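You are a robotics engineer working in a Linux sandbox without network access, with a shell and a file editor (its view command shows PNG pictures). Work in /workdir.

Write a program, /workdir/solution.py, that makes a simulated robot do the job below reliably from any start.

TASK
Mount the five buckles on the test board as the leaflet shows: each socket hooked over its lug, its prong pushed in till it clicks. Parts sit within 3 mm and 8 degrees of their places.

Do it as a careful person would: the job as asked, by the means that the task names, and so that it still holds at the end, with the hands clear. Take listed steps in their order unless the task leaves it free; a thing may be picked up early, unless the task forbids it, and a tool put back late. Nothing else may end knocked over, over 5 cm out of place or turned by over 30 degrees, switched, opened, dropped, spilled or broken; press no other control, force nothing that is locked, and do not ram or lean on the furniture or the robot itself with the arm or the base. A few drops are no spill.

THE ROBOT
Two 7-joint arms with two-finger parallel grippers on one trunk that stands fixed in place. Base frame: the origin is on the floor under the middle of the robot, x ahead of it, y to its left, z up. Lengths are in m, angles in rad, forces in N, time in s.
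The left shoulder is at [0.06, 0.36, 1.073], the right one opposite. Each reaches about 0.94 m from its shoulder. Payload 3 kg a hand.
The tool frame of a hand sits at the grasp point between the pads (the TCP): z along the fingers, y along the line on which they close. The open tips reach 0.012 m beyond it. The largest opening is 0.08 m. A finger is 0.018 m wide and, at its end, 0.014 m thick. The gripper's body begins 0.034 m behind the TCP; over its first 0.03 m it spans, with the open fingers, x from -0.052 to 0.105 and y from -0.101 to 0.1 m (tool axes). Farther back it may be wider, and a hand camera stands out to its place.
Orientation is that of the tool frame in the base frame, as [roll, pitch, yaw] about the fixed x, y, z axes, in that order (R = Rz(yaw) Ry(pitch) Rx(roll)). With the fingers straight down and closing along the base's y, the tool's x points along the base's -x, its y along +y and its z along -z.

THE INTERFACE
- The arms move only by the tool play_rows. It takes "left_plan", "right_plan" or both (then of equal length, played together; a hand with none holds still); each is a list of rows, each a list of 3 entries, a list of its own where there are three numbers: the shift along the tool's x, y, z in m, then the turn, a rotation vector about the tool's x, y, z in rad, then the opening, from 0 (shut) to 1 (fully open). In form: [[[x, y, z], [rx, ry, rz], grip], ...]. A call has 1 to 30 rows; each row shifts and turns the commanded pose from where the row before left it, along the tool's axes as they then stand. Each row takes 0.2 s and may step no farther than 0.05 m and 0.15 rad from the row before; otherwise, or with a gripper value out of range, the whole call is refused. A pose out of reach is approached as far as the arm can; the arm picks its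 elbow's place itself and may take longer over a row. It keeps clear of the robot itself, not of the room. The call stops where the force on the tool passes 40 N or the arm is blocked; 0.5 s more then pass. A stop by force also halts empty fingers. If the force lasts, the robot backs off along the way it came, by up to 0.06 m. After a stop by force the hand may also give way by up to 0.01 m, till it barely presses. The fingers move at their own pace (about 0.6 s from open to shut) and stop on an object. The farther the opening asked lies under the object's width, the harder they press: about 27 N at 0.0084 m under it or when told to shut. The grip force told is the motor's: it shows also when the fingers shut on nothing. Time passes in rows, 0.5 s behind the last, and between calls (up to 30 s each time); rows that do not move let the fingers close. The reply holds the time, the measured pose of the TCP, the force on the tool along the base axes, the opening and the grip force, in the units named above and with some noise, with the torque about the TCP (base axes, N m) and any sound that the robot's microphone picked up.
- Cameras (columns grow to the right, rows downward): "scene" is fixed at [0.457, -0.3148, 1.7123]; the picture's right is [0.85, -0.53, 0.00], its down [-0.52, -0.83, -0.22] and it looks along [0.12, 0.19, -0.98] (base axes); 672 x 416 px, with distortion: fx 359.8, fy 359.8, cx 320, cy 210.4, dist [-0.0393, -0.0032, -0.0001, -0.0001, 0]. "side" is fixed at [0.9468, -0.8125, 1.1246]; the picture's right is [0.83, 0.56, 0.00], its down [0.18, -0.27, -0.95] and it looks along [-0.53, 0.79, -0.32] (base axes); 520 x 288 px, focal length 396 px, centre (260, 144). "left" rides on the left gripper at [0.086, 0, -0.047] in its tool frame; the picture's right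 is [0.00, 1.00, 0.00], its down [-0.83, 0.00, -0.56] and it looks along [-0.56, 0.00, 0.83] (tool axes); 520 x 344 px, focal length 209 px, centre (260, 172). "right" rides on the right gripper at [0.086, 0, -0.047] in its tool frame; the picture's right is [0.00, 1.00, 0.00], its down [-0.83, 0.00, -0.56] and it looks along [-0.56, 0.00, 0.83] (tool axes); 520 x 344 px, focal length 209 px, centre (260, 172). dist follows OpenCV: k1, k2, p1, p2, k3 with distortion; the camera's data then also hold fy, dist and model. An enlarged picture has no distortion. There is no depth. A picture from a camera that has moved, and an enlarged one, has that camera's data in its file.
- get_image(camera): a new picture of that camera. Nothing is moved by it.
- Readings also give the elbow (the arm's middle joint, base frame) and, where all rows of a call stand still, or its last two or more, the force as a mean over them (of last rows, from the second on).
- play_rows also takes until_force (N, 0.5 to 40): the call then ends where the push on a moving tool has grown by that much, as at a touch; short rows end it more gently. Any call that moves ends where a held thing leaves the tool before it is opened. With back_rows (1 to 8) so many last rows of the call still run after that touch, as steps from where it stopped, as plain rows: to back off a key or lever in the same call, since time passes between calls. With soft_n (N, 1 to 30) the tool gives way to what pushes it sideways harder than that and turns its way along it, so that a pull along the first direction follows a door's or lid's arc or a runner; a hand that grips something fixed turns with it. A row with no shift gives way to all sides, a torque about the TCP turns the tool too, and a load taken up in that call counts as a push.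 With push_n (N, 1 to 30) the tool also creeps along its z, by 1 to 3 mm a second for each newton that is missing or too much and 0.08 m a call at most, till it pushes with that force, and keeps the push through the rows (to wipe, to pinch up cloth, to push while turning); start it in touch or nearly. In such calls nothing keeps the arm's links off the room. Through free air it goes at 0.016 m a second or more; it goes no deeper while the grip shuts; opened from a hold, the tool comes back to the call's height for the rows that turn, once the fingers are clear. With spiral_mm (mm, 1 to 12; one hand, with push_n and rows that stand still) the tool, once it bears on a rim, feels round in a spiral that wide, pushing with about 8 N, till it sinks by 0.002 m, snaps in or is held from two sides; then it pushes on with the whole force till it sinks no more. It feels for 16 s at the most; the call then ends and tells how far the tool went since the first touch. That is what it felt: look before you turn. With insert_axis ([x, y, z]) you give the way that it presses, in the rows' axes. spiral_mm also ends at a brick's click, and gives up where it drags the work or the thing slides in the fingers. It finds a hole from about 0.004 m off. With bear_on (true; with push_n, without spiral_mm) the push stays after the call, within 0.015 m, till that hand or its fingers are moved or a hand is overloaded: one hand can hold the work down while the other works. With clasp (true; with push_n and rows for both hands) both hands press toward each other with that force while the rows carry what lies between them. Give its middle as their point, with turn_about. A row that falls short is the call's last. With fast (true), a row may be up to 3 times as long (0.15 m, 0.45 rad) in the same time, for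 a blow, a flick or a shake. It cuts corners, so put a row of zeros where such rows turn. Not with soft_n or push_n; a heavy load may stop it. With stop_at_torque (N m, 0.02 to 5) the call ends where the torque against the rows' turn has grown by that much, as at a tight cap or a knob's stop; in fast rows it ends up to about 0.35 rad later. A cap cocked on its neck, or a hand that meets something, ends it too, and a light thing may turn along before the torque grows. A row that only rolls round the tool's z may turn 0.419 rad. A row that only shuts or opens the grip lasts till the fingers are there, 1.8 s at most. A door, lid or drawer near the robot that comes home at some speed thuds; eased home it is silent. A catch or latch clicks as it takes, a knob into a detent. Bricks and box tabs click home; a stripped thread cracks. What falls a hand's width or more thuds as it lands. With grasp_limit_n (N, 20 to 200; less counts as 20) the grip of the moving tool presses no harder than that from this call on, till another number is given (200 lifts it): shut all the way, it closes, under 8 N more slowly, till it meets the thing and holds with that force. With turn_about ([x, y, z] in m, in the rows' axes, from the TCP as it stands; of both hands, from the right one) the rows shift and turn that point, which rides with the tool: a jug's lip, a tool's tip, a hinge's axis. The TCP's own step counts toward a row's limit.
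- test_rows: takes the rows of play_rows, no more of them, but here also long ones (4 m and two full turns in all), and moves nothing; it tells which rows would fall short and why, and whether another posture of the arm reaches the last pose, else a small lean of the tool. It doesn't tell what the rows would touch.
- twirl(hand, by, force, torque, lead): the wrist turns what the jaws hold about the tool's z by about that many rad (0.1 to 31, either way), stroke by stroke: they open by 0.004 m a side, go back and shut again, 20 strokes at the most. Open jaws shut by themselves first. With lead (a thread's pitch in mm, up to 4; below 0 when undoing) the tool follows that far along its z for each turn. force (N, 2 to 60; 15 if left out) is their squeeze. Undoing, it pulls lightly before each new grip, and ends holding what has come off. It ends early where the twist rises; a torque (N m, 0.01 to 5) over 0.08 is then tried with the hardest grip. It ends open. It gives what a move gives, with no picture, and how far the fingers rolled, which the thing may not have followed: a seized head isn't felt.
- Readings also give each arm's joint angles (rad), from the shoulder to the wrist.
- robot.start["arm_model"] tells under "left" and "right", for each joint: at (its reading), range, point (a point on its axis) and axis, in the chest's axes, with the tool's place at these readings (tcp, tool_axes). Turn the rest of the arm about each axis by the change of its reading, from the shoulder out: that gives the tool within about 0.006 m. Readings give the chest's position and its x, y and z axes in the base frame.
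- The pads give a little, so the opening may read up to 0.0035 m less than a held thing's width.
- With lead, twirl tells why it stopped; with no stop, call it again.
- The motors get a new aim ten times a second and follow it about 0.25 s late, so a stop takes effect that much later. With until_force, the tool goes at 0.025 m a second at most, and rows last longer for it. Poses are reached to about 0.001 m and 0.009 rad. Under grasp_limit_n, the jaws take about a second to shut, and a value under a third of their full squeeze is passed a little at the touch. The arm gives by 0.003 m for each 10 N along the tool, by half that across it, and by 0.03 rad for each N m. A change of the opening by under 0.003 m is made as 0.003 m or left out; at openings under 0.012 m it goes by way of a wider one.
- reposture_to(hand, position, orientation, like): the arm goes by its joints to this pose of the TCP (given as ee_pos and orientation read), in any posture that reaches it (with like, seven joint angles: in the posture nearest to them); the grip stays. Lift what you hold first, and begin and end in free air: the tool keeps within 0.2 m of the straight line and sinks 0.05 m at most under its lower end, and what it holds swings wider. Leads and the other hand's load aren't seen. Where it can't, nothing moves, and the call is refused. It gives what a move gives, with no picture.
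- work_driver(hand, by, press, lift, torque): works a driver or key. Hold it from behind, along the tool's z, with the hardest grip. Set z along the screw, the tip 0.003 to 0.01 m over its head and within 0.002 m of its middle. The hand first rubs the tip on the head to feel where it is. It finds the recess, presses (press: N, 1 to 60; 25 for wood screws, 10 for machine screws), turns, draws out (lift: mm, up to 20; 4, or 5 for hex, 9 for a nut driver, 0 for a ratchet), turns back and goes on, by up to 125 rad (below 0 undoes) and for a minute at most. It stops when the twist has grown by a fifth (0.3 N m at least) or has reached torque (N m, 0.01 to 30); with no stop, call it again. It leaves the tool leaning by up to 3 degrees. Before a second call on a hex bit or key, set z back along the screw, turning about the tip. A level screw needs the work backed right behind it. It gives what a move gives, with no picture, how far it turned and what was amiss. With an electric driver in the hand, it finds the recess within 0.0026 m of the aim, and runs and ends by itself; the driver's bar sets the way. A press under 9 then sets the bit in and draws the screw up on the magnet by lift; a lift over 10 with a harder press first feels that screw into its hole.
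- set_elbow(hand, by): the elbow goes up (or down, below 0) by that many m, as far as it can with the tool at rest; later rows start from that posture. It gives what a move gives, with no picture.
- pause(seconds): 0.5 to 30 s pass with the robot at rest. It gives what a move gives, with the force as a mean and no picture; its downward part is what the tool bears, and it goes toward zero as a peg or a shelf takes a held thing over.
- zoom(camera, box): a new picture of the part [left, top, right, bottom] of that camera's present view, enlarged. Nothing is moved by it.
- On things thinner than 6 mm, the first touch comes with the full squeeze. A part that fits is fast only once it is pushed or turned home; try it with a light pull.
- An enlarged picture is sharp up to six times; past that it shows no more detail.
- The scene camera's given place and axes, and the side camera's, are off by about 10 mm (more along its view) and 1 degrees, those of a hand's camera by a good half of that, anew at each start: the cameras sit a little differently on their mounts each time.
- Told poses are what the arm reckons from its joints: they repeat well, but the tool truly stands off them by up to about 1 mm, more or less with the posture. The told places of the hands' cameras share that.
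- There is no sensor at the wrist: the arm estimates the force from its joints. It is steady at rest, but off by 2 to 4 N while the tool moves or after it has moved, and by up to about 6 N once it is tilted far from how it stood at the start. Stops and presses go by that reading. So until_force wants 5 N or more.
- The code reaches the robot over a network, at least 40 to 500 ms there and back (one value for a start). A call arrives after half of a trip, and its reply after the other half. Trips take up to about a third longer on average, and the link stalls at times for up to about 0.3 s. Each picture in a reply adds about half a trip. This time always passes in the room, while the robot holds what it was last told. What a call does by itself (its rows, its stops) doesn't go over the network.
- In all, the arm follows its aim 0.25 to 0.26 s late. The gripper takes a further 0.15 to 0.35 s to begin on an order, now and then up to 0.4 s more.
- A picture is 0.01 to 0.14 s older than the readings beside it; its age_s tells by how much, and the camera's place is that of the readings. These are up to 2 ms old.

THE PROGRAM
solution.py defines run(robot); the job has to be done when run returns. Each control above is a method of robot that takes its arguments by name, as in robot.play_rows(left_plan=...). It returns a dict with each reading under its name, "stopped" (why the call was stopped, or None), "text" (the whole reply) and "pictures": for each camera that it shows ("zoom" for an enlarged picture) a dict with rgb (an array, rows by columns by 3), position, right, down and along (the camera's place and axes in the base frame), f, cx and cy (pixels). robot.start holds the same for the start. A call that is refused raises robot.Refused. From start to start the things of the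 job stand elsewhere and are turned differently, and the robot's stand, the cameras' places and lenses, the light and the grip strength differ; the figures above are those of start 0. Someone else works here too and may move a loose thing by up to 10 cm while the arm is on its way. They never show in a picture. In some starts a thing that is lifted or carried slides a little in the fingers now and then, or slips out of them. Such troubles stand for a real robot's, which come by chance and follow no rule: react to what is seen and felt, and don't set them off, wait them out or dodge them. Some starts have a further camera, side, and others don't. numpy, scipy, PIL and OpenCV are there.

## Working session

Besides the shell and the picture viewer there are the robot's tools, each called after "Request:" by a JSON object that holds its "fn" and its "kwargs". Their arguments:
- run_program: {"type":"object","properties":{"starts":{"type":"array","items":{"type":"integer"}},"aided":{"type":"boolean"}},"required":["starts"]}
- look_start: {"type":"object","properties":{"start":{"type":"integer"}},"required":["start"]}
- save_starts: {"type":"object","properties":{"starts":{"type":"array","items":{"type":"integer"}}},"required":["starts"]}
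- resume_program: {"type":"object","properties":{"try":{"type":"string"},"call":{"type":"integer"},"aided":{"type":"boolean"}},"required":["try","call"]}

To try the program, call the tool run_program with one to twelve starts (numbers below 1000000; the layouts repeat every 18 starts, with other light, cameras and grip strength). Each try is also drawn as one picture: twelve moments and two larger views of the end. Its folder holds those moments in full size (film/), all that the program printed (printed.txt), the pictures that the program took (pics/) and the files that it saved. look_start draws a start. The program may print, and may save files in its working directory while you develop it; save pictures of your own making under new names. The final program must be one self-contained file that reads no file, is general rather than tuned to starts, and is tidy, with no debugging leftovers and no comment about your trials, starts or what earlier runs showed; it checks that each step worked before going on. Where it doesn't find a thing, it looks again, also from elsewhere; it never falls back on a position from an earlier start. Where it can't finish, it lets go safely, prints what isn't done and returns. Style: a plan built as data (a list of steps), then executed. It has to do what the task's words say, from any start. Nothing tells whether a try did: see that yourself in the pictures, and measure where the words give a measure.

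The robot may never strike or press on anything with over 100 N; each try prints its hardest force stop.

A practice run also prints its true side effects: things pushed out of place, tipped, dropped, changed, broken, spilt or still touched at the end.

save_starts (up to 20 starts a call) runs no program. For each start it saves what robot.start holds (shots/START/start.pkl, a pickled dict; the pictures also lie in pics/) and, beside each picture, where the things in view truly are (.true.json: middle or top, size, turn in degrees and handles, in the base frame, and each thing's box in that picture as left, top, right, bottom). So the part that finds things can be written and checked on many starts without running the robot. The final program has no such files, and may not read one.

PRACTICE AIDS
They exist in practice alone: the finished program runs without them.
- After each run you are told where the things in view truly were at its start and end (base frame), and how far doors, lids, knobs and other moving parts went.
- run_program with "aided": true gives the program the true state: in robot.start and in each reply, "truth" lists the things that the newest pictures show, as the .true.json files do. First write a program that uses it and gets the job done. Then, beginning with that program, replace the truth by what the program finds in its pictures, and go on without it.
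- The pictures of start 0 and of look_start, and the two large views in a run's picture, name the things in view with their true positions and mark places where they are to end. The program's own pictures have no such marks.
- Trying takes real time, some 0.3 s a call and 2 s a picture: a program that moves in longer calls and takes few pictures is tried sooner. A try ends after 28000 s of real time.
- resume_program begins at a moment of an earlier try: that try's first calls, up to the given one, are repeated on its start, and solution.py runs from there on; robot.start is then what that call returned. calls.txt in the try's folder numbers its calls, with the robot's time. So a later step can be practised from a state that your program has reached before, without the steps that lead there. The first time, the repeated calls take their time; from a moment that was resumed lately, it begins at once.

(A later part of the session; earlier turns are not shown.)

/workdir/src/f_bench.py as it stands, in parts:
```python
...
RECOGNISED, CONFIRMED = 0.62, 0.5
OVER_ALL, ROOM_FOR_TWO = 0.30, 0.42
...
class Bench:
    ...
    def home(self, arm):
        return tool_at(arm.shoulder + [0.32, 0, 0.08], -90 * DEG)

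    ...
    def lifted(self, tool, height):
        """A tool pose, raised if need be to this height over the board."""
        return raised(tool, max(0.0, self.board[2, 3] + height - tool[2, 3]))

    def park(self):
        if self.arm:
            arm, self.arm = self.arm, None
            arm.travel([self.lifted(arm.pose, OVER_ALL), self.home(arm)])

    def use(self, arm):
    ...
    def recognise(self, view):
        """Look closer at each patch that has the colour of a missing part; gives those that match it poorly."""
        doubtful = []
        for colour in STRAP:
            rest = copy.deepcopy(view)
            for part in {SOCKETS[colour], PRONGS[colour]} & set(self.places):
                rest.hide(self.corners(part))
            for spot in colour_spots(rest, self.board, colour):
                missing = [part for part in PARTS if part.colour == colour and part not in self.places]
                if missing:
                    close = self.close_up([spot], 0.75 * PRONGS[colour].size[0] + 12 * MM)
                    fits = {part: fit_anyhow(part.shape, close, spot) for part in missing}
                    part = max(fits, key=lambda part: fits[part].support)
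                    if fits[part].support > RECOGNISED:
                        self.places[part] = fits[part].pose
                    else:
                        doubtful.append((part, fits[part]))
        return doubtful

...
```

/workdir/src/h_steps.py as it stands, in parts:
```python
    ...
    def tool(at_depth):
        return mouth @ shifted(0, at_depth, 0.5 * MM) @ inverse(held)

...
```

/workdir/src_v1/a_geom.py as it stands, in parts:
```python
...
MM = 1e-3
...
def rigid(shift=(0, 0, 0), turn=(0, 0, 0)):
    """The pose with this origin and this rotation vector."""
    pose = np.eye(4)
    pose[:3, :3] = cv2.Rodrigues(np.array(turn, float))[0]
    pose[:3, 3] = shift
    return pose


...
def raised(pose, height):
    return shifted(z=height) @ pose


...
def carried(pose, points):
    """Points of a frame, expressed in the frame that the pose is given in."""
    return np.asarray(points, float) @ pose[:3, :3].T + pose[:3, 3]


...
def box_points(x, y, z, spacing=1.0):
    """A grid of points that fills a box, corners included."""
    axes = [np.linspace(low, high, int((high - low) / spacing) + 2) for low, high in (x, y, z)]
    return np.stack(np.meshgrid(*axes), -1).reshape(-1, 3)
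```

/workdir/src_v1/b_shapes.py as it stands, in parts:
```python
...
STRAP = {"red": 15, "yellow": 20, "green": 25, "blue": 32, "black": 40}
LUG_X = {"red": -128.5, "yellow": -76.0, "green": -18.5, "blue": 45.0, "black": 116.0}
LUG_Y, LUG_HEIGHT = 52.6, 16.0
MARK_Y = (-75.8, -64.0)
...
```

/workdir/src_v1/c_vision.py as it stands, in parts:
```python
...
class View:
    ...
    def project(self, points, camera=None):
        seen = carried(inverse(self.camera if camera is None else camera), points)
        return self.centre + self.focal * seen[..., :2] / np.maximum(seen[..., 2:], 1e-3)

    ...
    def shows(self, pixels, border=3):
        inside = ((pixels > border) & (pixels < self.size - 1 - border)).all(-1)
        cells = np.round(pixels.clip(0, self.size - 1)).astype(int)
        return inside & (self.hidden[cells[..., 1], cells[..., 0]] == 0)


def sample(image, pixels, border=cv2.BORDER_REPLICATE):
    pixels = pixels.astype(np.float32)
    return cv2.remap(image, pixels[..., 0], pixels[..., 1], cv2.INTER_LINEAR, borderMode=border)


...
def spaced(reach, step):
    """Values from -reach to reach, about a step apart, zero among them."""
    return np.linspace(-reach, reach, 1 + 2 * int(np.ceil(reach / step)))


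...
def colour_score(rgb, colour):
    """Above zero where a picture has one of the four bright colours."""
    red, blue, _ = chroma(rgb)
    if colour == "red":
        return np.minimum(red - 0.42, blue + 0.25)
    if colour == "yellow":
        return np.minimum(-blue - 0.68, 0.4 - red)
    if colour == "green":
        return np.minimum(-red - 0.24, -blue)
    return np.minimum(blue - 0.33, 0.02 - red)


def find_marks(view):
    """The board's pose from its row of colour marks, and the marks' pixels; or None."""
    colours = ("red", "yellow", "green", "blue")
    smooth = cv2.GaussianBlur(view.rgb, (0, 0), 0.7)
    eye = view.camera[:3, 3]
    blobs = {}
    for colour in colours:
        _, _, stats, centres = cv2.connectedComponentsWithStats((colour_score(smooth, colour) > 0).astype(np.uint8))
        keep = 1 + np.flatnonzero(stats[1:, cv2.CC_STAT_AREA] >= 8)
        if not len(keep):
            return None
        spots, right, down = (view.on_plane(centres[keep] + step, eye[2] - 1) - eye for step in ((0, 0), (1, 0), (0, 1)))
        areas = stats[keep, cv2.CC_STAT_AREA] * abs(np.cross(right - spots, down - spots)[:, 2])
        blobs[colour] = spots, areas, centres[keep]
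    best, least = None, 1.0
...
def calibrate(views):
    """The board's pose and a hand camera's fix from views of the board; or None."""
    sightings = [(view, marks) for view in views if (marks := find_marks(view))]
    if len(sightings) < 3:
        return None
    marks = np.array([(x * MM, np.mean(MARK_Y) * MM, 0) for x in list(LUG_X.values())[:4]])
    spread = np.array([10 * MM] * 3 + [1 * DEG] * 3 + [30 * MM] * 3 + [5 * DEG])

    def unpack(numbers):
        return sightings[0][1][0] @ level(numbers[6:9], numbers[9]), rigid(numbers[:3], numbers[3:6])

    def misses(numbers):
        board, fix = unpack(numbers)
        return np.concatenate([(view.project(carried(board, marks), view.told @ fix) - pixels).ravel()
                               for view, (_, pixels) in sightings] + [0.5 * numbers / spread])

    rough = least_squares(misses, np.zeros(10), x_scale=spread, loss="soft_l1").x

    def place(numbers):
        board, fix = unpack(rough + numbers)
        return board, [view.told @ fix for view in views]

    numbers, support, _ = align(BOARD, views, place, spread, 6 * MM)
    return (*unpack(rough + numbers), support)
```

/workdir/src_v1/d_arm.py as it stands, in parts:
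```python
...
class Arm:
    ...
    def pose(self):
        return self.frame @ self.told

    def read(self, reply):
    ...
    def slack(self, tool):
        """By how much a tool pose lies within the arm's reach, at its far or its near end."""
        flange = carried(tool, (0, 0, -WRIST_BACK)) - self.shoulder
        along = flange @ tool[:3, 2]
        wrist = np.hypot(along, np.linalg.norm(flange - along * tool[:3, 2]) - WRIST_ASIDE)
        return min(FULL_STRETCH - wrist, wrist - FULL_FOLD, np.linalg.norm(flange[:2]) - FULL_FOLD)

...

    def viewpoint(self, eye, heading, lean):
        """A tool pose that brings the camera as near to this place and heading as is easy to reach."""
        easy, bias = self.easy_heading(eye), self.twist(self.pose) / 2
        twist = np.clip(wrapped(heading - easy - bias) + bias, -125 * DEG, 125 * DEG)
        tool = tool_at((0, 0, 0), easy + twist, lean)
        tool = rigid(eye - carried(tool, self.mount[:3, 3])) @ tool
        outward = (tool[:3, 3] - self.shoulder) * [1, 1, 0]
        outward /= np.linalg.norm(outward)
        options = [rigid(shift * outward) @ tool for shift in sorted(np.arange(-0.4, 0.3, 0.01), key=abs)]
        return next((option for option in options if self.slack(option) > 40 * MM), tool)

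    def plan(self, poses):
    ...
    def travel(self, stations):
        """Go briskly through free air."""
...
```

```bash
cd /workdir && python3 - <<'EOF'
import re
def sub(f,a,b):
    s=open(f).read(); assert s.count(a)==1,(f,a,s.count(a)); open(f,'w').write(s.replace(a,b))
sub('src/c_vision.py','''def find_marks(view):
    """The board's pose from its row of colour marks, and the marks' pixels; or None."""
    colours = ("red", "yellow", "green", "blue")
''','''def has_colour(view, part, pose):
    """Whether a picture shows a part's own colour where its back would be in this pose."""
    half = part.size[0] / 2 - 3 * MM
    back = box_points((-half, half), (part.back - 9 * MM, part.back + 9 * MM), part.size[[2, 2]], 2 * MM)
    pixels = view.project(carried(pose, back))
    pixels = pixels[view.shows(pixels)]
    if len(pixels) < len(back) / 4:
        return False
    rgb = np.median(sample(view.rgb, pixels[None])[0], axis=0)
    return part.colour == next((colour for colour in BRIGHT if colour_score(rgb, colour) > 0), "black")


def find_marks(view):
    """The board's pose from its row of colour marks, and the marks' pixels; or None."""
''')
s=open('src/c_vision.py').read()
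s=s.replace('for colour in colours:','for colour in BRIGHT:')
s=s.replace('''marks = np.array([(x * MM, np.mean(MARK_Y) * MM, 0) for x in list(LUG_X.values())[:4]])''','''marks = MM * np.array([(LUG_X[colour], np.mean(MARK_Y), 0) for colour in BRIGHT])''')
s=s.replace('''one of the four bright colours''','''one of the bright colours''')
open('src/c_vision.py','w').write(s)
sub('src/b_shapes.py','''LUG_X = {''','''BRIGHT = ("red", "yellow", "green", "blue")
LUG_X = {''')
sub('src/f_bench.py','''                    if fits[part].support > RECOGNISED:
                        self.places[part] = fits[part].pose
''','''                    if not has_colour(close, part, fits[part].pose):
                        continue
                    if fits[part].support > RECOGNISED:
                        self.places[part] = fits[part].pose
''')
sub('src/d_arm.py','''    def viewpoint(self, eye, heading, lean):''','''    def within_reach(self, tool, margin):
        """A tool pose, shifted towards the shoulder or away from it if it lacks this much slack."""
        outward = (tool[:3, 3] - self.shoulder) * [1, 1, 0]
        outward /= np.linalg.norm(outward)
        options = (rigid(shift * outward) @ tool for shift in sorted(spaced(0.4, 0.01), key=abs))
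        return next((option for option in options if self.slack(option) > margin), tool)

    def viewpoint(self, eye, heading, lean):''')
sub('src/d_arm.py','''        tool = rigid(eye - carried(tool, self.mount[:3, 3])) @ tool
        outward = (tool[:3, 3] - self.shoulder) * [1, 1, 0]
        outward /= np.linalg.norm(outward)
        options = [rigid(shift * outward) @ tool for shift in sorted(np.arange(-0.4, 0.3, 0.01), key=abs)]
        return next((option for option in options if self.slack(option) > 40 * MM), tool)
''','''        return self.within_reach(rigid(eye - carried(tool, self.mount[:3, 3])) @ tool, 40 * MM)
''')
sub('src/f_bench.py','''        """A tool pose, raised if need be to this height over the board."""
        return raised(tool, max(0.0, self.board[2, 3] + height - tool[2, 3]))

    def park(self):
        if self.arm:
            arm, self.arm = self.arm, None
            arm.travel([self.lifted(arm.pose, OVER_ALL), self.home(arm)])
''','''        """A pose of the working hand, raised if need be to this height over the board."""
        return self.arm.within_reach(raised(tool, max(0.0, self.board[2, 3] + height - tool[2, 3])), 2 * MM)

    def park(self):
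        if self.arm:
            self.arm.travel([self.lifted(self.arm.pose, OVER_ALL), self.home(self.arm)])
            self.arm = None
''')
EOF
grep -n "lifted" src/*.py; python3 build.py x/debug.py x/drops.py
```

```text
src/f_bench.py:79:    def lifted(self, tool, height):
src/f_bench.py:85:            self.arm.travel([self.lifted(self.arm.pose, OVER_ALL), self.home(self.arm)])
src/f_bench.py:104:            first, last = self.lifted(start, height), self.lifted(goal, height)
src/f_bench.py:127:        arm.travel([self.lifted(arm.pose, over), self.lifted(goal, over), goal])
src/h_steps.py:235:    arm.move(bench.lifted(arm.pose, 0.08), 8 * MM)
1742 lines
```

Request:
{"fn": "run_program", "kwargs": {"starts": [6,12,11,14]}}

```text
start 6: the program ran to its end; ended at 4974 s after 4182 calls; force stops 0; side effects: none; picture: runs/033_start6/film.png
truly, at the start (base frame, m): buckle socket middle [0.308, -0.125, 0.726], turned -51.0 degrees; buckle socket middle [0.385, -0.164, 0.726], turned -65.0 degrees; buckle socket middle [0.491, 0.04, 0.726], turned -59.0 degrees; buckle socket middle [0.437, -0.242, 0.726], turned -67.0 degrees; buckle socket middle [0.411, 0.002, 0.727], turned -75.0 degrees; buckle prong middle [0.532, -0.343, 0.726], turned -34.0 degrees; buckle prong middle [0.51, -0.278, 0.726], turned -36.0 degrees; buckle prong middle [0.608, -0.384, 0.726], turned -34.0 degrees; buckle prong middle [0.768, -0.257, 0.726], turned -40.0 degrees; buckle prong middle [0.713, -0.34, 0.727], turned -41.0 degrees; leaflet middle [0.749, 0.05, 0.853], turned -41.0 degrees; test board middle [0.58, -0.148, 0.736], turned -45.0 degrees; bearing block middle [0.711, -0.499, 0.743], turned -39.0 degrees; bearing block middle [0.757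, -0.453, 0.743], turned -31.0 degrees; tumbler barrel middle [0.838, -0.414, 0.769], turned 135.0 degrees; bearing block middle [0.753, -0.541, 0.743], turned -54.0 degrees
truly, at the end (base frame, m): buckle socket middle [0.52, -0.026, 0.742], turned 135.0 degrees; buckle socket middle [0.556, -0.065, 0.742], turned -45.0 degrees; buckle socket middle [0.596, -0.107, 0.742], turned 135.0 degrees; buckle socket middle [0.428, -0.222, 0.74], turned -52.0 degrees; buckle socket middle [0.687, -0.206, 0.743], turned -45.0 degrees; buckle prong middle [0.507, -0.04, 0.742], turned -45.0 degrees; buckle prong middle [0.542, -0.078, 0.742], turned -45.0 degrees; buckle prong middle [0.548, -0.154, 0.742], turned -45.0 degrees; buckle prong middle [0.768, -0.257, 0.726], turned -40.0 degrees; buckle prong middle [0.674, -0.219, 0.743], turned -45.0 degrees; door lever middle [0.538, 0.483, 1.021], turned to -0.0 degrees (shut 0.0, open 40.0); door middle [0.334, 0.687, 0.999], turned to 0.0 degrees (shut 0.0, open 100.0)
truly, parts that move: door lever turns from 0 (shut) to 40 (open) degrees: -0 at the start, -0 to -0 on the way, -0 at the end; door turns from 0 (shut) to 100 (open) degrees: 0 at the start, 0 to 0 on the way, 0 at the end
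here to be seen
blue socket, get it to lie flat: it is nowhere to be seen
blue socket, get it to lie flat: it is nowhere to be seen
blue socket, get it to lie flat: it is nowhere to be seen
blue socket, get it to lie flat: it is nowhere to be seen
blue socket, get it to lie flat: it is nowhere to be seen
blue socket, get it to lie flat: it is nowhere to be seen
yellow prong, lay it before its socket: dropped on purpose
yellow prong, lay it before its socket: the yellow prong is not where it was
yellow prong, lay it before its socket: the yellow prong is not where it was
yellow prong, lay it before its socket: the yellow prong is not where it was
yellow prong, lay it before its socket: the yellow prong is not where it was
yellow prong, lay it before its socket: the yellow prong is not where it was
red prong, push it in till it clicks: the red prong cannot be got at
red prong, push it in till it clicks: the red prong cannot be got at
red prong, push it in till it clicks: the red prong cannot be got at
red prong, push it in till it clicks: the red prong cannot be got at
red prong, push it in till it clicks: the red prong cannot be got at
blue socket, get it to lie flat: it is nowhere to be seen
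blue socket, get it to lie flat: it is nowhere to be seen
blue socket, get it to lie flat: it is nowhere to be seen
blue socket, get it to lie flat: it is nowhere to be seen
blue socket, get it to lie flat: it is nowhere to be seen
blue socket, get it to lie flat: it is nowhere to be seen
blue socket, get it to lie flat: it is nowhere to be seen
blue socket, get it to lie flat: it is nowhere to be seen
blue socket, get it to lie flat: it is nowhere to be seen
blue socket, get it to lie flat: it is nowhere to be seen
green prong, push it in till it clicks: the green prong cannot be got at
green prong, push it in till it clicks: the green prong cannot be got at
green prong, push it in till it clicks: the green prong cannot be got at
green prong, push it in till it clicks: the green prong cannot be got at
green prong, push it in till it clicks: the green prong cannot be got at
Not done: blue socket, get it to lie flat.
Not done: blue socket, lay it where the jaws have room.
Not done: blue socket, hook it over its lug.
Not done: green prong, push it in till it clicks.
Not done: blue prong, lay it before its socket.
Not done: blue prong, push it in till it clicks.
Not done: green prong, see that its buckle still holds.
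Not done: blue prong, see that its buckle still holds.

start 12: the program ran to its end; ended at 1473 s after 1060 calls; force stops 0; side effects: none; picture: runs/033_start12/film.png
truly, at the start (base frame, m): buckle socket middle [0.363, -0.106, 0.726], turned -26.0 degrees; buckle socket middle [0.447, -0.131, 0.726], turned -61.0 degrees; buckle socket middle [0.526, 0.116, 0.726], turned -62.0 degrees; buckle socket middle [0.486, -0.191, 0.726], turned -43.0 degrees; buckle socket middle [0.445, 0.025, 0.727], turned -12.0 degrees; buckle prong middle [0.621, -0.302, 0.726], turned -28.0 degrees; buckle prong middle [0.556, -0.275, 0.726], turned -27.0 degrees; buckle prong middle [0.643, -0.38, 0.726], turned -44.0 degrees; buckle prong middle [0.818, -0.242, 0.726], turned -34.0 degrees; buckle prong middle [0.752, -0.309, 0.727], turned -57.0 degrees; light switch rocker middle [0.802, 0.236, 1.193], turned to 7.0 degrees (shut -7.0, open 7.0); door lever middle [0.573, 0.519, 1.021], turned to -0.0 degrees (shut 0.0, open 40.0); leaflet middle [0.769, 0.08, 0.853], turned -45.0 degrees; test board middle [0.615, -0.113, 0.736], turned -45.0 degrees; bearing block middle [0.746, -0.463, 0.743], turned -39.0 degrees; bearing block middle [0.792, -0.417, 0.743], turned -31.0 degrees
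truly, at the end (base frame, m): buckle socket middle [0.555, 0.009, 0.742], turned -45.0 degrees; buckle socket middle [0.591, -0.029, 0.742], turned -45.0 degrees; buckle socket middle [0.631, -0.071, 0.742], turned -45.0 degrees; buckle socket middle [0.674, -0.118, 0.742], turned -45.0 degrees; buckle socket middle [0.722, -0.17, 0.743], turned -45.0 degrees; buckle prong middle [0.542, -0.004, 0.742], turned 135.0 degrees; buckle prong middle [0.578, -0.043, 0.742], turned 135.0 degrees; buckle prong middle [0.617, -0.084, 0.742], turned -45.0 degrees; buckle prong middle [0.661, -0.131, 0.742], turned -45.0 degrees; buckle prong middle [0.709, -0.183, 0.743], turned -45.0 degrees; door lever middle [0.573, 0.519, 1.021], turned to -0.0 degrees (shut 0.0, open 40.0); door middle [0.369, 0.723, 0.999], turned to 0.0 degrees (shut 0.0, open 100.0); light switch rocker middle [0.802, 0.236, 1.193], turned to 7.0 degrees (shut -7.0, open 7.0)
truly, parts that move: light switch rocker turns from -7 (shut) to 7 (open) degrees: 7 at the start, 7 to 7 on the way, 7 at the end; door lever turns from 0 (shut) to 40 (open) degrees: -0 at the start, -0 to -0 on the way, -0 at the end; door turns from 0 (shut) to 100 (open) degrees: 0 at the start, 0 to 0 on the way, 0 at the end
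yellow socket, hook it over its lug: dropped on purpose
red socket, hook it over its lug: dropped on purpose
black socket, hook it over its lug: dropped on purpose
black socket, get it to lie flat: there is no room to brush it
blue socket, hook it over its lug: dropped on purpose
yellow prong, lay it before its socket: dropped on purpose
red prong, lay it before its socket: dropped on purpose
black prong, lay it before its socket: dropped on purpose
blue prong, lay it before its socket: dropped on purpose
blue prong, lay it before its socket: the blue prong cannot be got at
blue prong, lay it before its socket: the blue prong is not where it was
blue prong, lay it before its socket: the blue prong is not where it was

start 11: the program ran to its end; ended at 1496 s after 923 calls; force stops 0; side effects: none; picture: runs/033_start11/film.png
truly, at the start (base frame, m): buckle socket middle [0.371, -0.065, 0.726], turned -31.0 degrees; buckle socket middle [0.424, -0.036, 0.726], turned -78.0 degrees; buckle socket middle [0.506, 0.138, 0.726], turned -26.0 degrees; buckle socket middle [0.48, -0.147, 0.726], turned -67.0 degrees; buckle socket middle [0.435, 0.093, 0.727], turned -25.0 degrees; buckle prong middle [0.574, -0.261, 0.726], turned -59.0 degrees; buckle prong middle [0.533, -0.191, 0.726], turned -47.0 degrees; buckle prong middle [0.642, -0.28, 0.726], turned -22.0 degrees; buckle prong middle [0.792, -0.167, 0.726], turned -41.0 degrees; buckle prong middle [0.755, -0.244, 0.727], turned -24.0 degrees; leaflet middle [0.796, 0.13, 0.853], turned -49.0 degrees; bearing block middle [0.746, -0.392, 0.743], turned -39.0 degrees; bearing block middle [0.792, -0.346, 0.743], turned -31.0 degrees; test board middle [0.615, -0.042, 0.736],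 turned -45.0 degrees; bearing block middle [0.788, -0.435, 0.743], turned -54.0 degrees; bearing block middle [0.834, -0.389, 0.743], turned -49.0 degrees
truly, at the end (base frame, m): buckle socket middle [0.556, 0.079, 0.742], turned -45.0 degrees; buckle socket middle [0.591, 0.042, 0.742], turned -45.0 degrees; buckle socket middle [0.63, 0.0, 0.742], turned -45.0 degrees; buckle socket middle [0.674, -0.047, 0.742], turned -45.0 degrees; buckle socket middle [0.722, -0.099, 0.743], turned -45.0 degrees; buckle prong middle [0.542, 0.066, 0.742], turned 135.0 degrees; buckle prong middle [0.578, 0.028, 0.742], turned -45.0 degrees; buckle prong middle [0.617, -0.013, 0.742], turned -45.0 degrees; buckle prong middle [0.661, -0.06, 0.742], turned -45.0 degrees; buckle prong middle [0.709, -0.112, 0.743], turned -45.0 degrees
green socket, hook it over its lug: dropped on purpose
red socket, hook it over its lug: dropped on purpose
black socket, hook it over its lug: dropped on purpose
green prong, lay it before its socket: dropped on purpose
green prong, lay it before its socket: the green prong is not where it was
red prong, lay it before its socket: dropped on purpose
black prong, lay it before its socket: dropped on purpose
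black prong, lay it before its socket: the black prong cannot be got at

start 14: the program ran to its end; ended at 2357 s after 1543 calls; force stops 0; side effects: none; picture: runs/033_start14/film.png
truly, at the start (base frame, m): buckle socket middle [0.421, -0.1, 0.726], turned -28.0 degrees; buckle socket middle [0.505, -0.173, 0.726], turned -48.0 degrees; buckle socket middle [0.563, 0.076, 0.726], turned -20.0 degrees; buckle socket middle [0.489, -0.241, 0.726], turned -47.0 degrees; buckle socket middle [0.456, -0.017, 0.727], turned -52.0 degrees; buckle prong middle [0.618, -0.331, 0.726], turned -70.0 degrees; buckle prong middle [0.547, -0.283, 0.726], turned -13.0 degrees; buckle prong middle [0.707, -0.396, 0.726], turned -45.0 degrees; buckle prong middle [0.87, -0.267, 0.726], turned -35.0 degrees; buckle prong middle [0.814, -0.336, 0.727], turned -37.0 degrees; test board middle [0.651, -0.148, 0.736], turned -45.0 degrees; door lever middle [0.609, 0.483, 1.021], turned to -0.0 degrees (shut 0.0, open 40.0); bearing block middle [0.781, -0.499, 0.743], turned -39.0 degrees; leaflet middle [0.902, -0.046, 0.853], turned -41.0 degrees; bearing block middle [0.827, -0.453, 0.743], turned -31.0 degrees
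truly, at the end (base frame, m): buckle socket middle [0.59, -0.027, 0.742], turned 135.0 degrees; buckle socket middle [0.627, -0.065, 0.742], turned 135.0 degrees; buckle socket middle [0.666, -0.107, 0.742], turned -45.0 degrees; buckle socket middle [0.71, -0.153, 0.742], turned -45.0 degrees; buckle socket middle [0.757, -0.205, 0.743], turned -46.0 degrees; buckle prong middle [0.632, -0.371, 0.726], turned -62.0 degrees; buckle prong middle [0.613, -0.079, 0.742], turned 135.0 degrees; buckle prong middle [0.641, -0.338, 0.728], turned -11.0 degrees; buckle prong middle [0.697, -0.167, 0.742], turned -45.0 degrees; buckle prong middle [0.744, -0.218, 0.743], turned -46.0 degrees; door lever middle [0.609, 0.483, 1.021], turned to -0.0 degrees (shut 0.0, open 40.0); door middle [0.404, 0.687, 0.999], turned to 0.0 degrees (shut 0.0, open 100.0)
truly, parts that move: door lever turns from 0 (shut) to 40 (open) degrees: -0 at the start, -0 to -0 on the way, -0 at the end; door turns from 0 (shut) to 100 (open) degrees: 0 at the start, 0 to 0 on the way, 0 at the end
yellow socket, hook it over its lug: dropped on purpose
red socket, hook it over its lug: dropped on purpose
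black socket, hook it over its lug: the jaws missed the black socket
blue socket, hook it over its lug: dropped on purpose
green prong, lay it before its socket: dropped on purpose
green prong, lay it before its socket: the green prong cannot be got at
green prong, lay it before its socket: the green prong cannot be got at
green prong, lay it before its socket: the green prong cannot be got at
green prong, lay it before its socket: the green prong cannot be got at
yellow prong, lay it before its socket: dropped on purpose
red prong, lay it before its socket: the red prong cannot be got at
red prong, lay it before its socket: the red prong cannot be got at
red prong, lay it before its socket: the red prong cannot be got at
red prong, lay it before its socket: the red prong cannot be got at
red prong, lay it before its socket: the red prong cannot be got at
black prong, lay it before its socket: dropped on purpose
blue prong, lay it before its socket: dropped on purpose
blue prong, lay it before its socket: the blue prong is not where it was
blue prong, lay it before its socket: the blue prong is not where it was
blue prong, lay it before its socket: the blue prong is not where it was
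green prong, lay it before its socket: the green prong cannot be got at
green prong, lay it before its socket: the green prong cannot be got at
green prong, lay it before its socket: the green prong cannot be got at
green prong, lay it before its socket: the green prong cannot be got at
green prong, lay it before its socket: the green prong cannot be got at
red prong, lay it before its socket: the red prong cannot be got at
red prong, lay it before its socket: the red prong cannot be got at
red prong, lay it before its socket: the red prong cannot be got at
red prong, lay it before its socket: the red prong cannot be got at
red prong, lay it before its socket: the red prong cannot be got at
Not done: green prong, lay it before its socket.
Not done: green prong, push it in till it clicks.
Not done: red prong, lay it before its socket.
Not done: red prong, push it in till it clicks.
Not done: red prong, see that its buckle still holds.
Not done: green prong, see that its buckle still holds.
```

```bash
cd /workdir && grep -n -E "DROP|STROKE|STOP|SLIDE" runs/033_start6/log.txt | cut -c1-200 | head -30; grep -n "PRINT" runs/033_start6/log.txt | cut -c1-150| awk '{k=$0; sub(/^[^P]*PRINT/,"",k); if(k!=p) print; p=k}' | head -30
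```

```text
47:  79.3 #56 DROP green socket thing [-75.  50.  38.]
88: 138.5 #112   STROKE green socket ([-62.2, 79.3, 31.0], [-46.5, 21.3, 31.0]) at [-49.1, 14.2, -0.0, -0.0, 0.0, 1.9]
129: 207.0 #167   STROKE green socket ([-8.6, 19.1, 28.0], [-60.6, -11.1, 28.0]) at [-51.7, -24.0, 0.0, -0.0, -0.0, -6.3]
170: 275.3 #222   STROKE green socket ([-37.7, 12.5, 28.0], [-89.6, -17.8, 28.0]) at [-80.2, -30.6, 0.0, 0.0, 0.0, -4.7]
211: 343.2 #277   STROKE green socket ([-150.8, 15.2, 28.0], [-108.1, -27.1, 28.0]) at [-117.7, -37.5, -0.0, 0.0, -0.0, -1.7]
253: 413.2 #333   STROKE green socket ([-75.0, 19.0, 28.0], [-104.9, -33.2, 28.0]) at [-99.0, -41.5, 0.0, 0.0, -0.0, -1.1]
294: 481.7 #388   STROKE green socket ([-96.7, -107.2, 28.0], [-96.9, -47.1, 28.0]) at [-95.1, -79.1, 0.0, 0.0, -0.0, 5.4]
335: 549.9 #443   STROKE green socket ([-119.1, 29.2, 28.0], [-103.4, -28.8, 28.0]) at [-107.2, -35.9, 0.0, 0.0, 0.0, -1.3]
377: 619.4 #499   STROKE green socket ([-95.8, -107.0, 28.0], [-95.9, -46.9, 28.0]) at [-95.8, -40.2, 0.0, 0.0, -0.0, 179.6]
418: 686.3 #554   STROKE green socket ([-77.6, 23.9, 28.0], [-107.5, -28.3, 28.0]) at [-101.5, -36.6, 0.0, 0.0, 0.0, -1.1]
459: 751.6 #609   STROKE green socket ([-94.7, -102.8, 28.0], [-94.9, -42.7, 28.0]) at [-94.3, -74.7, 0.0, -0.0, 0.0, 1.7]
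509: 833.1 #673 DROP yellow socket thing [-94. -27.  38.]
599: 957.6 #792   STROKE yellow socket ([-127.5, -46.3, 28.0], [-142.1, 7.6, 28.0]) at [-154.0, 6.3, 0.0, 0.0, 0.0, -122.7]
641:1021.3 #847   SLIDE yellow socket None 0.9s
747:1176.4 #981   STROKE yellow socket ([-27.6, 42.5, 31.0], [-13.0, -11.4, 31.0]) at [-0.7, -9.5, 0.0, 0.0, -0.0, 59.2]
812:1284.5 #1063 DROP red socket edge [-158.  -38.   38.]
850:1337.8 #1116   SLIDE red socket ('right', 'hold', [3.5, 14.1, 26.1, -18.1, -10.5, 59.4], 'jaws 0', 'slack 217', [8.3, -22.5, -0.0, 0.0, 0.0, 0.0]) 0.9s
1021:1568.8 #1288 DROP black socket thing [113.  35.  39.]
1095:1688.3 #1386   STROKE black socket ([160.3, 64.0, 31.0], [97.0, 27.2, 31.0]) at [111.3, 11.6, 0.0, 0.0, 0.0, -1.2]
1146:1760.1 #1453   STROKE black socket ([44.9, 72.6, 31.0], [96.8, 21.1, 31.0]) at [83.7, 8.9, 0.0, 0.0, -0.0, -2.4]
1172:1807.1 #1484   SLIDE black socket ('right', 'hold', [0.0, 24.2, 26.3, 0.0, 0.0, -15.0], 'jaws 0', 'slack 177', [-10.6, -5.7, 0.0, 0.0, -0.0, -0.0]) 0.1s
1205:1854.6 #1518    STOP stopped in row 4 (right hand): the held thing left the tool; the commanded pose is now the measured one
1252:1928.3 #1573 DROP blue socket edge [ -7. -95.  38.]
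1288:1983.1 #1626   STROKE blue socket ([11.0, -88.5, 15.0], [-35.7, -135.5, 15.0]) at [-24.9, -103.4, -16.0, -0.0, -0.0, 178.9]
1320:2047.1 #1675   STROKE blue socket ([-7.6, -201.2, 12.0], [-54.5, -154.5, 12.0]) at [-48.7, -186.0, -16.0, 0.0, -0.0, -12.5]
1354:2111.2 #1725   STROKE blue socket ([-12.5, -176.7, 12.0], [-69.9, -143.8, 12.0]) at [-78.0, -156.6, -16.0, 0.0, -0.0, -75.5]
1389:2176.2 #1776   STROKE blue socket ([-113.8, -110.7, 12.0], [-56.4, -143.6, 12.0]) at [-68.9, -157.9, -16.0, -0.0, 0.0, 0.7]
1634:2596.0 #2155   SLIDE yellow prong ('right', 'hold', [0.0, -11.5, 24.3, 0.0, 0.0, -45.0], 'jaws 0', 'slack 162', [29.2, 21.0, -0.0, 0.0, 0.0, 0.0]) 3.1s
1652:2629.3 #2174 DROP yellow prong edge [ 40. -98.  38.]
1735:2760.1 #2291   STROKE yellow prong ([-28.3, -36.1, 28.0], [-87.8, -20.4, 28.0]) at [-75.0, -23.0, 0.0, 0.0, -0.0, -3.4]
48:  81.1 #58 PRINT green socket, hook it over its lug: dropped on purpose
510: 834.9 #675 PRINT yellow socket, hook it over its lug: dropped on purpose
559: 902.9 #738 PRINT yellow socket, hook it over its lug: the yellow socket has slipped out of the jaws
642:1021.3 #847 PRINT yellow socket, lay it where the jaws have room: the yellow socket cannot be got at
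707:1121.2 #927 PRINT yellow socket, hook it over its lug: the yellow socket has slipped out of the jaws
813:1286.2 #1065 PRINT red socket, hook it over its lug: dropped on purpose
1022:1570.4 #1290 PRINT black socket, hook it over its lug: dropped on purpose
1071:1654.9 #1356 PRINT black socket, hook it over its lug: the black socket is not where it was
1206:1854.6 #1518 PRINT black socket, hook it over its lug: the black socket did not come up
1253:1929.8 #1575 PRINT blue socket, hook it over its lug: dropped on purpose
1422:2241.1 #1826 PRINT blue socket, hook it over its lug: it is nowhere to be seen
1453:2293.0 #1874 PRINT blue socket, get it to lie flat: it is nowhere to be seen
1653:2631.1 #2176 PRINT yellow prong, lay it before its socket: dropped on purpose
1699:2706.7 #2239 PRINT yellow prong, lay it before its socket: the yellow prong is not where it was
2124:3412.9 #2827 PRINT red prong, push it in till it clicks: the red prong cannot be got at
2492:4017.6 #3335 PRINT blue socket, get it to lie flat: it is nowhere to be seen
2778:4527.6 #3799 PRINT green prong, push it in till it clicks: the green prong cannot be got at
3054:4973.8 #4182 PRINT Not done: blue socket, get it to lie flat.
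3055:4973.8 #4182 PRINT Not done: blue socket, lay it where the jaws have room.
3056:4973.8 #4182 PRINT Not done: blue socket, hook it over its lug.
3057:4973.8 #4182 PRINT Not done: green prong, push it in till it clicks.
3058:4973.8 #4182 PRINT Not done: blue prong, lay it before its socket.
3059:4973.8 #4182 PRINT Not done: blue prong, push it in till it clicks.
3060:4973.8 #4182 PRINT Not done: green prong, see that its buckle still holds.
3061:4973.8 #4182 PRINT Not done: blue prong, see that its buckle still holds.
```

View /workdir/runs/033_start6/film.png

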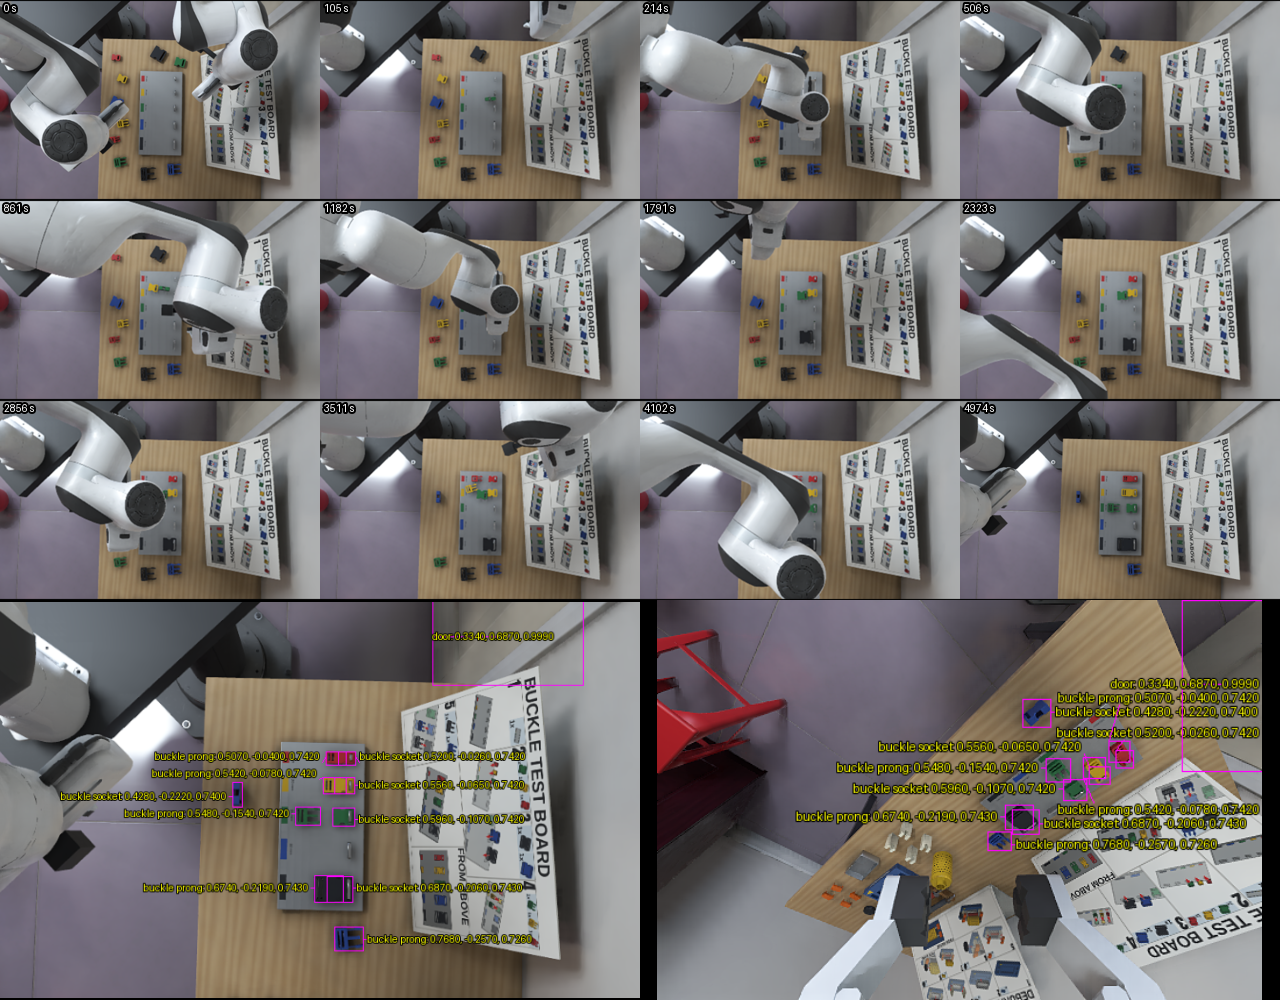

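```bash
cd /workdir && cat t12.py t14.py off.py | head -120; grep -n -E "DROP|STROKE|STOP|SLIDE|missed" runs/033_start14/log.txt | cut -c1-200 | head -24; sed -n 2740,2780p runs/033_start6/log.txt | grep -v "  Q " | grep -v "0\.[012][0-9] ov" | cut -c1-200
```

```text
import sys
from off import *
def draw(b,name):
    im=np.zeros(b.clutter.distances.shape[1:]+(3,),np.uint8); im[b.clutter.to_edge>0]=(70,70,70)
    h=(b.clutter.distances==0).sum(0); im[h>0]=cv2.applyColorMap((h*9).astype(np.uint8),cv2.COLORMAP_JET)[h>0]
    im=cv2.resize(im,None,fx=4,fy=4,interpolation=cv2.INTER_NEAREST)
    for c in [b.corners(p) for p in b.places]+[carried(b.board,BOARD_PLATE)]:
        cv2.polylines(im,[cv2.convexHull(np.round((b.clutter.cells(c)[:,:2]+.5)*4).astype(np.int32))],True,(255,255,255),1)
    return im[::-1]
if __name__=='__main__':
    a=load(25,'/workdir/runs/031_start25/map1.pkl'); c=load(7)
    cv2.imwrite('tmp.png',np.vstack([draw(a,'')[60:620],draw(c,'')[60:620]]))
    for b in (a,c):
        part=SOCKETS['green']; pose=b.places[part]; arm=b.arm
        print(np.round(carried(inverse(b.board),pose[:3,3]),3),len(b.crew()))
        for h,l in ALL_GRIPS:
            hold=grip_hold(part,h*DEG,l*DEG); t=way_in(pose@hold)
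            print(h,l,'slack',[round(arm.slack(x)*1e3) for x in t],'tw',round(arm.twist(t[2])/DEG),'room',[round(room_for(b,part,[x],span(part,hold)+5*MM)*1e3) for x in t])
from off import *
import sys
def desc(a): 
    h=a.hold; return a.arm.side[0]+'%d/%d'%(round(heading_of(h)/DEG),round(np.arcsin((level((0,0,0),-heading_of(h))@h)[1,2])/DEG))
def sim(b):
    out=[]
    for part in ORDER:
        o=''
        if part not in b.places: out.append('[missing]'); continue
        if part.kind=='prong' or not is_handy(b,part):
            a=choose_grip(b,part,b.places[part],False)
            if not a:
                a=choose_slide(b,part,b.places[part])
                if not a: out.append('[FAIL %s]'%part.name); continue
                o+='[SLIDE %s %s %.0f]'%(part.name,desc(a),apart(a.goal,b.places[part])[0]*1e3); b.places[part]=a.goal; b.arm=a.arm
                a=choose_grip(b,part,a.goal,False)
            o+=desc(a)+'>'; b.arm=a.arm; b.places[part]=b.board@part.lane
        a=choose_grip(b,part,b.places[part],True)
        o+=desc(a) if a else 'FAIL'; b.arm=a.arm if a else b.arm
        b.places[part]=b.board@part.seat; out.append(o.replace('r0/0','r').replace('l0/0','l'))
    return ' '.join(out)
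if __name__=='__main__':
  for f in sorted(sum((glob.glob(f'runs/{a}*/map1.pkl') for a in sys.argv[1:]),[])):
    s=int(f.split('start')[1].split('/')[0]); print(s,s%18,sim(load(s,f)))
from dev import *
def load(s,pattern=None):
    f=sorted(glob.glob(pattern or f'/workdir/runs/01[167]_start{s}/map1.pkl'))[-1]
    d=pickle.load(open(f,'rb'))
    class R: start=pickle.load(open(f'/workdir/shots/{s%18}/start.pkl','rb'))
    b=Bench(R); b.board=d['board']
    V=[view_of(dict(v,rgb=v['rgb'].astype(np.float32))) for v in d['views']]
    b.clutter=Clutter(b.board,V,d['kit']); b.kit=d['kit']
    b.places={p:d['places'][p.name] for p in PARTS if p.name in d['places']}
    b.arm=min(b.arms,key=lambda a:np.linalg.norm(a.shoulder-b.board[:3,3]))
    return b
ORDER=[SOCKETS[c] for c in LEAFLET_ORDER]+[PRONGS[c] for c in LEAFLET_ORDER]
62: 121.8 #74 DROP yellow socket edge [-83. -92.  38.]
112: 213.7 #133 DROP red socket edge [-164.  -44.   37.]
157: 299.3 #187 PRINT black socket, hook it over its lug: the jaws missed the black socket
201: 390.9 #241 DROP blue socket edge [ -7. -83.  38.]
235: 455.2 #293   STROKE blue socket ([41.9, -88.8, 15.0], [-22.1, -105.8, 15.0]) at [1.7, -121.4, -16.0, 0.0, -0.0, 26.3]
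257: 505.9 #322   SLIDE blue socket ('right', 'hold', [0.0, 21.6, 25.5, 0.0, 0.0, -15.0], 'jaws 0', 'slack 231', [-7.2, -9.6, 0.0, 0.0, -0.0, -0.0]) 0.4s
307: 597.2 #376 DROP green prong edge [ 93. -79.  38.]
327: 634.5 #405   SLIDE green prong None 0.4s
345: 671.0 #431   STROKE green prong ([139.3, -105.5, 12.0], [82.4, -138.1, 12.0]) at [94.8, -130.0, -16.0, 0.0, -0.0, -168.0]
365: 718.0 #459   SLIDE green prong None 0.4s
383: 752.0 #484   SLIDE green prong None 0.3s
400: 785.3 #509   STROKE green prong ([45.7, -144.0, 12.0], [109.1, -127.2, 12.0]) at [94.9, -130.1, -16.0, 0.0, -0.0, -168.0]
421: 834.4 #538   SLIDE green prong None 0.3s
447: 884.9 #572 DROP yellow prong edge [-34. -85.  37.]
502: 975.6 #634   SLIDE red prong None 0.3s
521:1009.6 #660   SLIDE red prong None 0.3s
538:1044.4 #685   STROKE red prong ([86.3, -118.5, 12.0], [114.9, -168.4, 12.0]) at [109.7, -155.8, -16.0, -0.0, 0.0, -15.3]
557:1090.0 #712   SLIDE red prong None 0.3s
574:1122.0 #736   SLIDE red prong None 0.2s
590:1153.9 #760   STROKE red prong ([97.9, -220.5, 12.0], [138.7, -180.0, 12.0]) at [130.9, -186.0, -16.0, -0.0, 0.0, -15.2]
610:1202.1 #788   SLIDE red prong None 0.3s
635:1252.8 #821 DROP black prong edge [168. -30.  38.]
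675:1322.6 #881   STROKE black prong ([118.9, -37.1, 15.0], [194.5, -17.1, 15.0]) at [176.5, -27.6, -16.0, -0.0, 0.0, 1.5]
740:1448.8 #953 DROP blue prong thing [107.   0.  38.]
4456.3 #3746   anyhow blue socket [208.8, 74.2, -16.0, 0.0, 0.0, -175.5] 0.69 ov 1189
4456.3 #3746   anyhow blue prong [210.4, 54.2, -16.0, -0.0, -0.0, 4.6] 0.98 ov 1190
4468.7 #3752       UNWIND [ 0.405  0.552  0.623  1.414 -0.244  1.583  0.258] -> [ 0.819  0.476  0.072  1.419 -0.003  1.56   0.108] moved 0.3
4477.5 #3761   anyhow blue socket [-84.2, -154.2, -16.0, 0.0, 0.0, -161.3] 0.37 ov 1192
4481.3 #3765   anyhow blue socket [-60.9, -161.1, -16.0, -0.0, -0.0, -5.7] 0.40 ov 1193
4500.0 #3782 survey missing ['blue socket']
4500.0 #3782 STEP ('green prong', 'lay it before its socket', 1)
4500.0 #3782   GRIP green prong ('right', 'hold', [0.0, -11.1, 17.1, -12.0, 0.0, 0.0], 'jaws 42', 'slack 226', False) 0.0s
4500.0 #3782    route right [(-168, -44, 331), (-168, -44, 331), (186, -143, 331), (186, -143, 331)]
4507.4 #3785   lying green prong moved [0.1, 0.6, 0.0, 0.0, -0.0, 0.0] at [187.1, -146.5, -16.0, 0.0, -0.0, 10.8] 0.95 ov 1196
4510.9 #3787    lower left -0.1 off [0.3 0.3] F [-1.7  1.7  3.2] False
4512.5 #3788    jaws 0.0 -> 32.5
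4514.1 #3789    route right [(190, -157, 49), (190, -157, 49), (-18, -38, 49), (-18, -38, 49)]
4517.9 #3792   held green prong [-0.2, -0.6, 0.2, -0.0, -0.3, -0.0] 0.80 ov 1197
4521.5 #3794    lower left -0.2 off [-0.3  0.5] F [-1.3  1.4  2.8] False
4523.7 #3795    lower left 2.4 off [-0.5 -0.1] F [-2.9  0.4  1.3] True
4525.1 #3796    jaws 41.5 -> 41.4
4527.6 #3799   lying green prong moved [-0.2, 0.1, 0.0, 0.0, 0.0, -0.1] at [-18.7, -27.3, 0.0, 0.0, 0.0, -0.1] 0.91 ov 1198
4527.6 #3799 STEP ('green prong', 'push it in till it clicks', 0)
4527.6 #3799   GRIP green prong None 0.0s
4527.6 #3799 PRINT green prong, push it in till it clicks: the green prong cannot be got at
4529.9 #3801 STEP ('green prong', 'push it in till it clicks', 1)
4529.9 #3801 SURVEY
```

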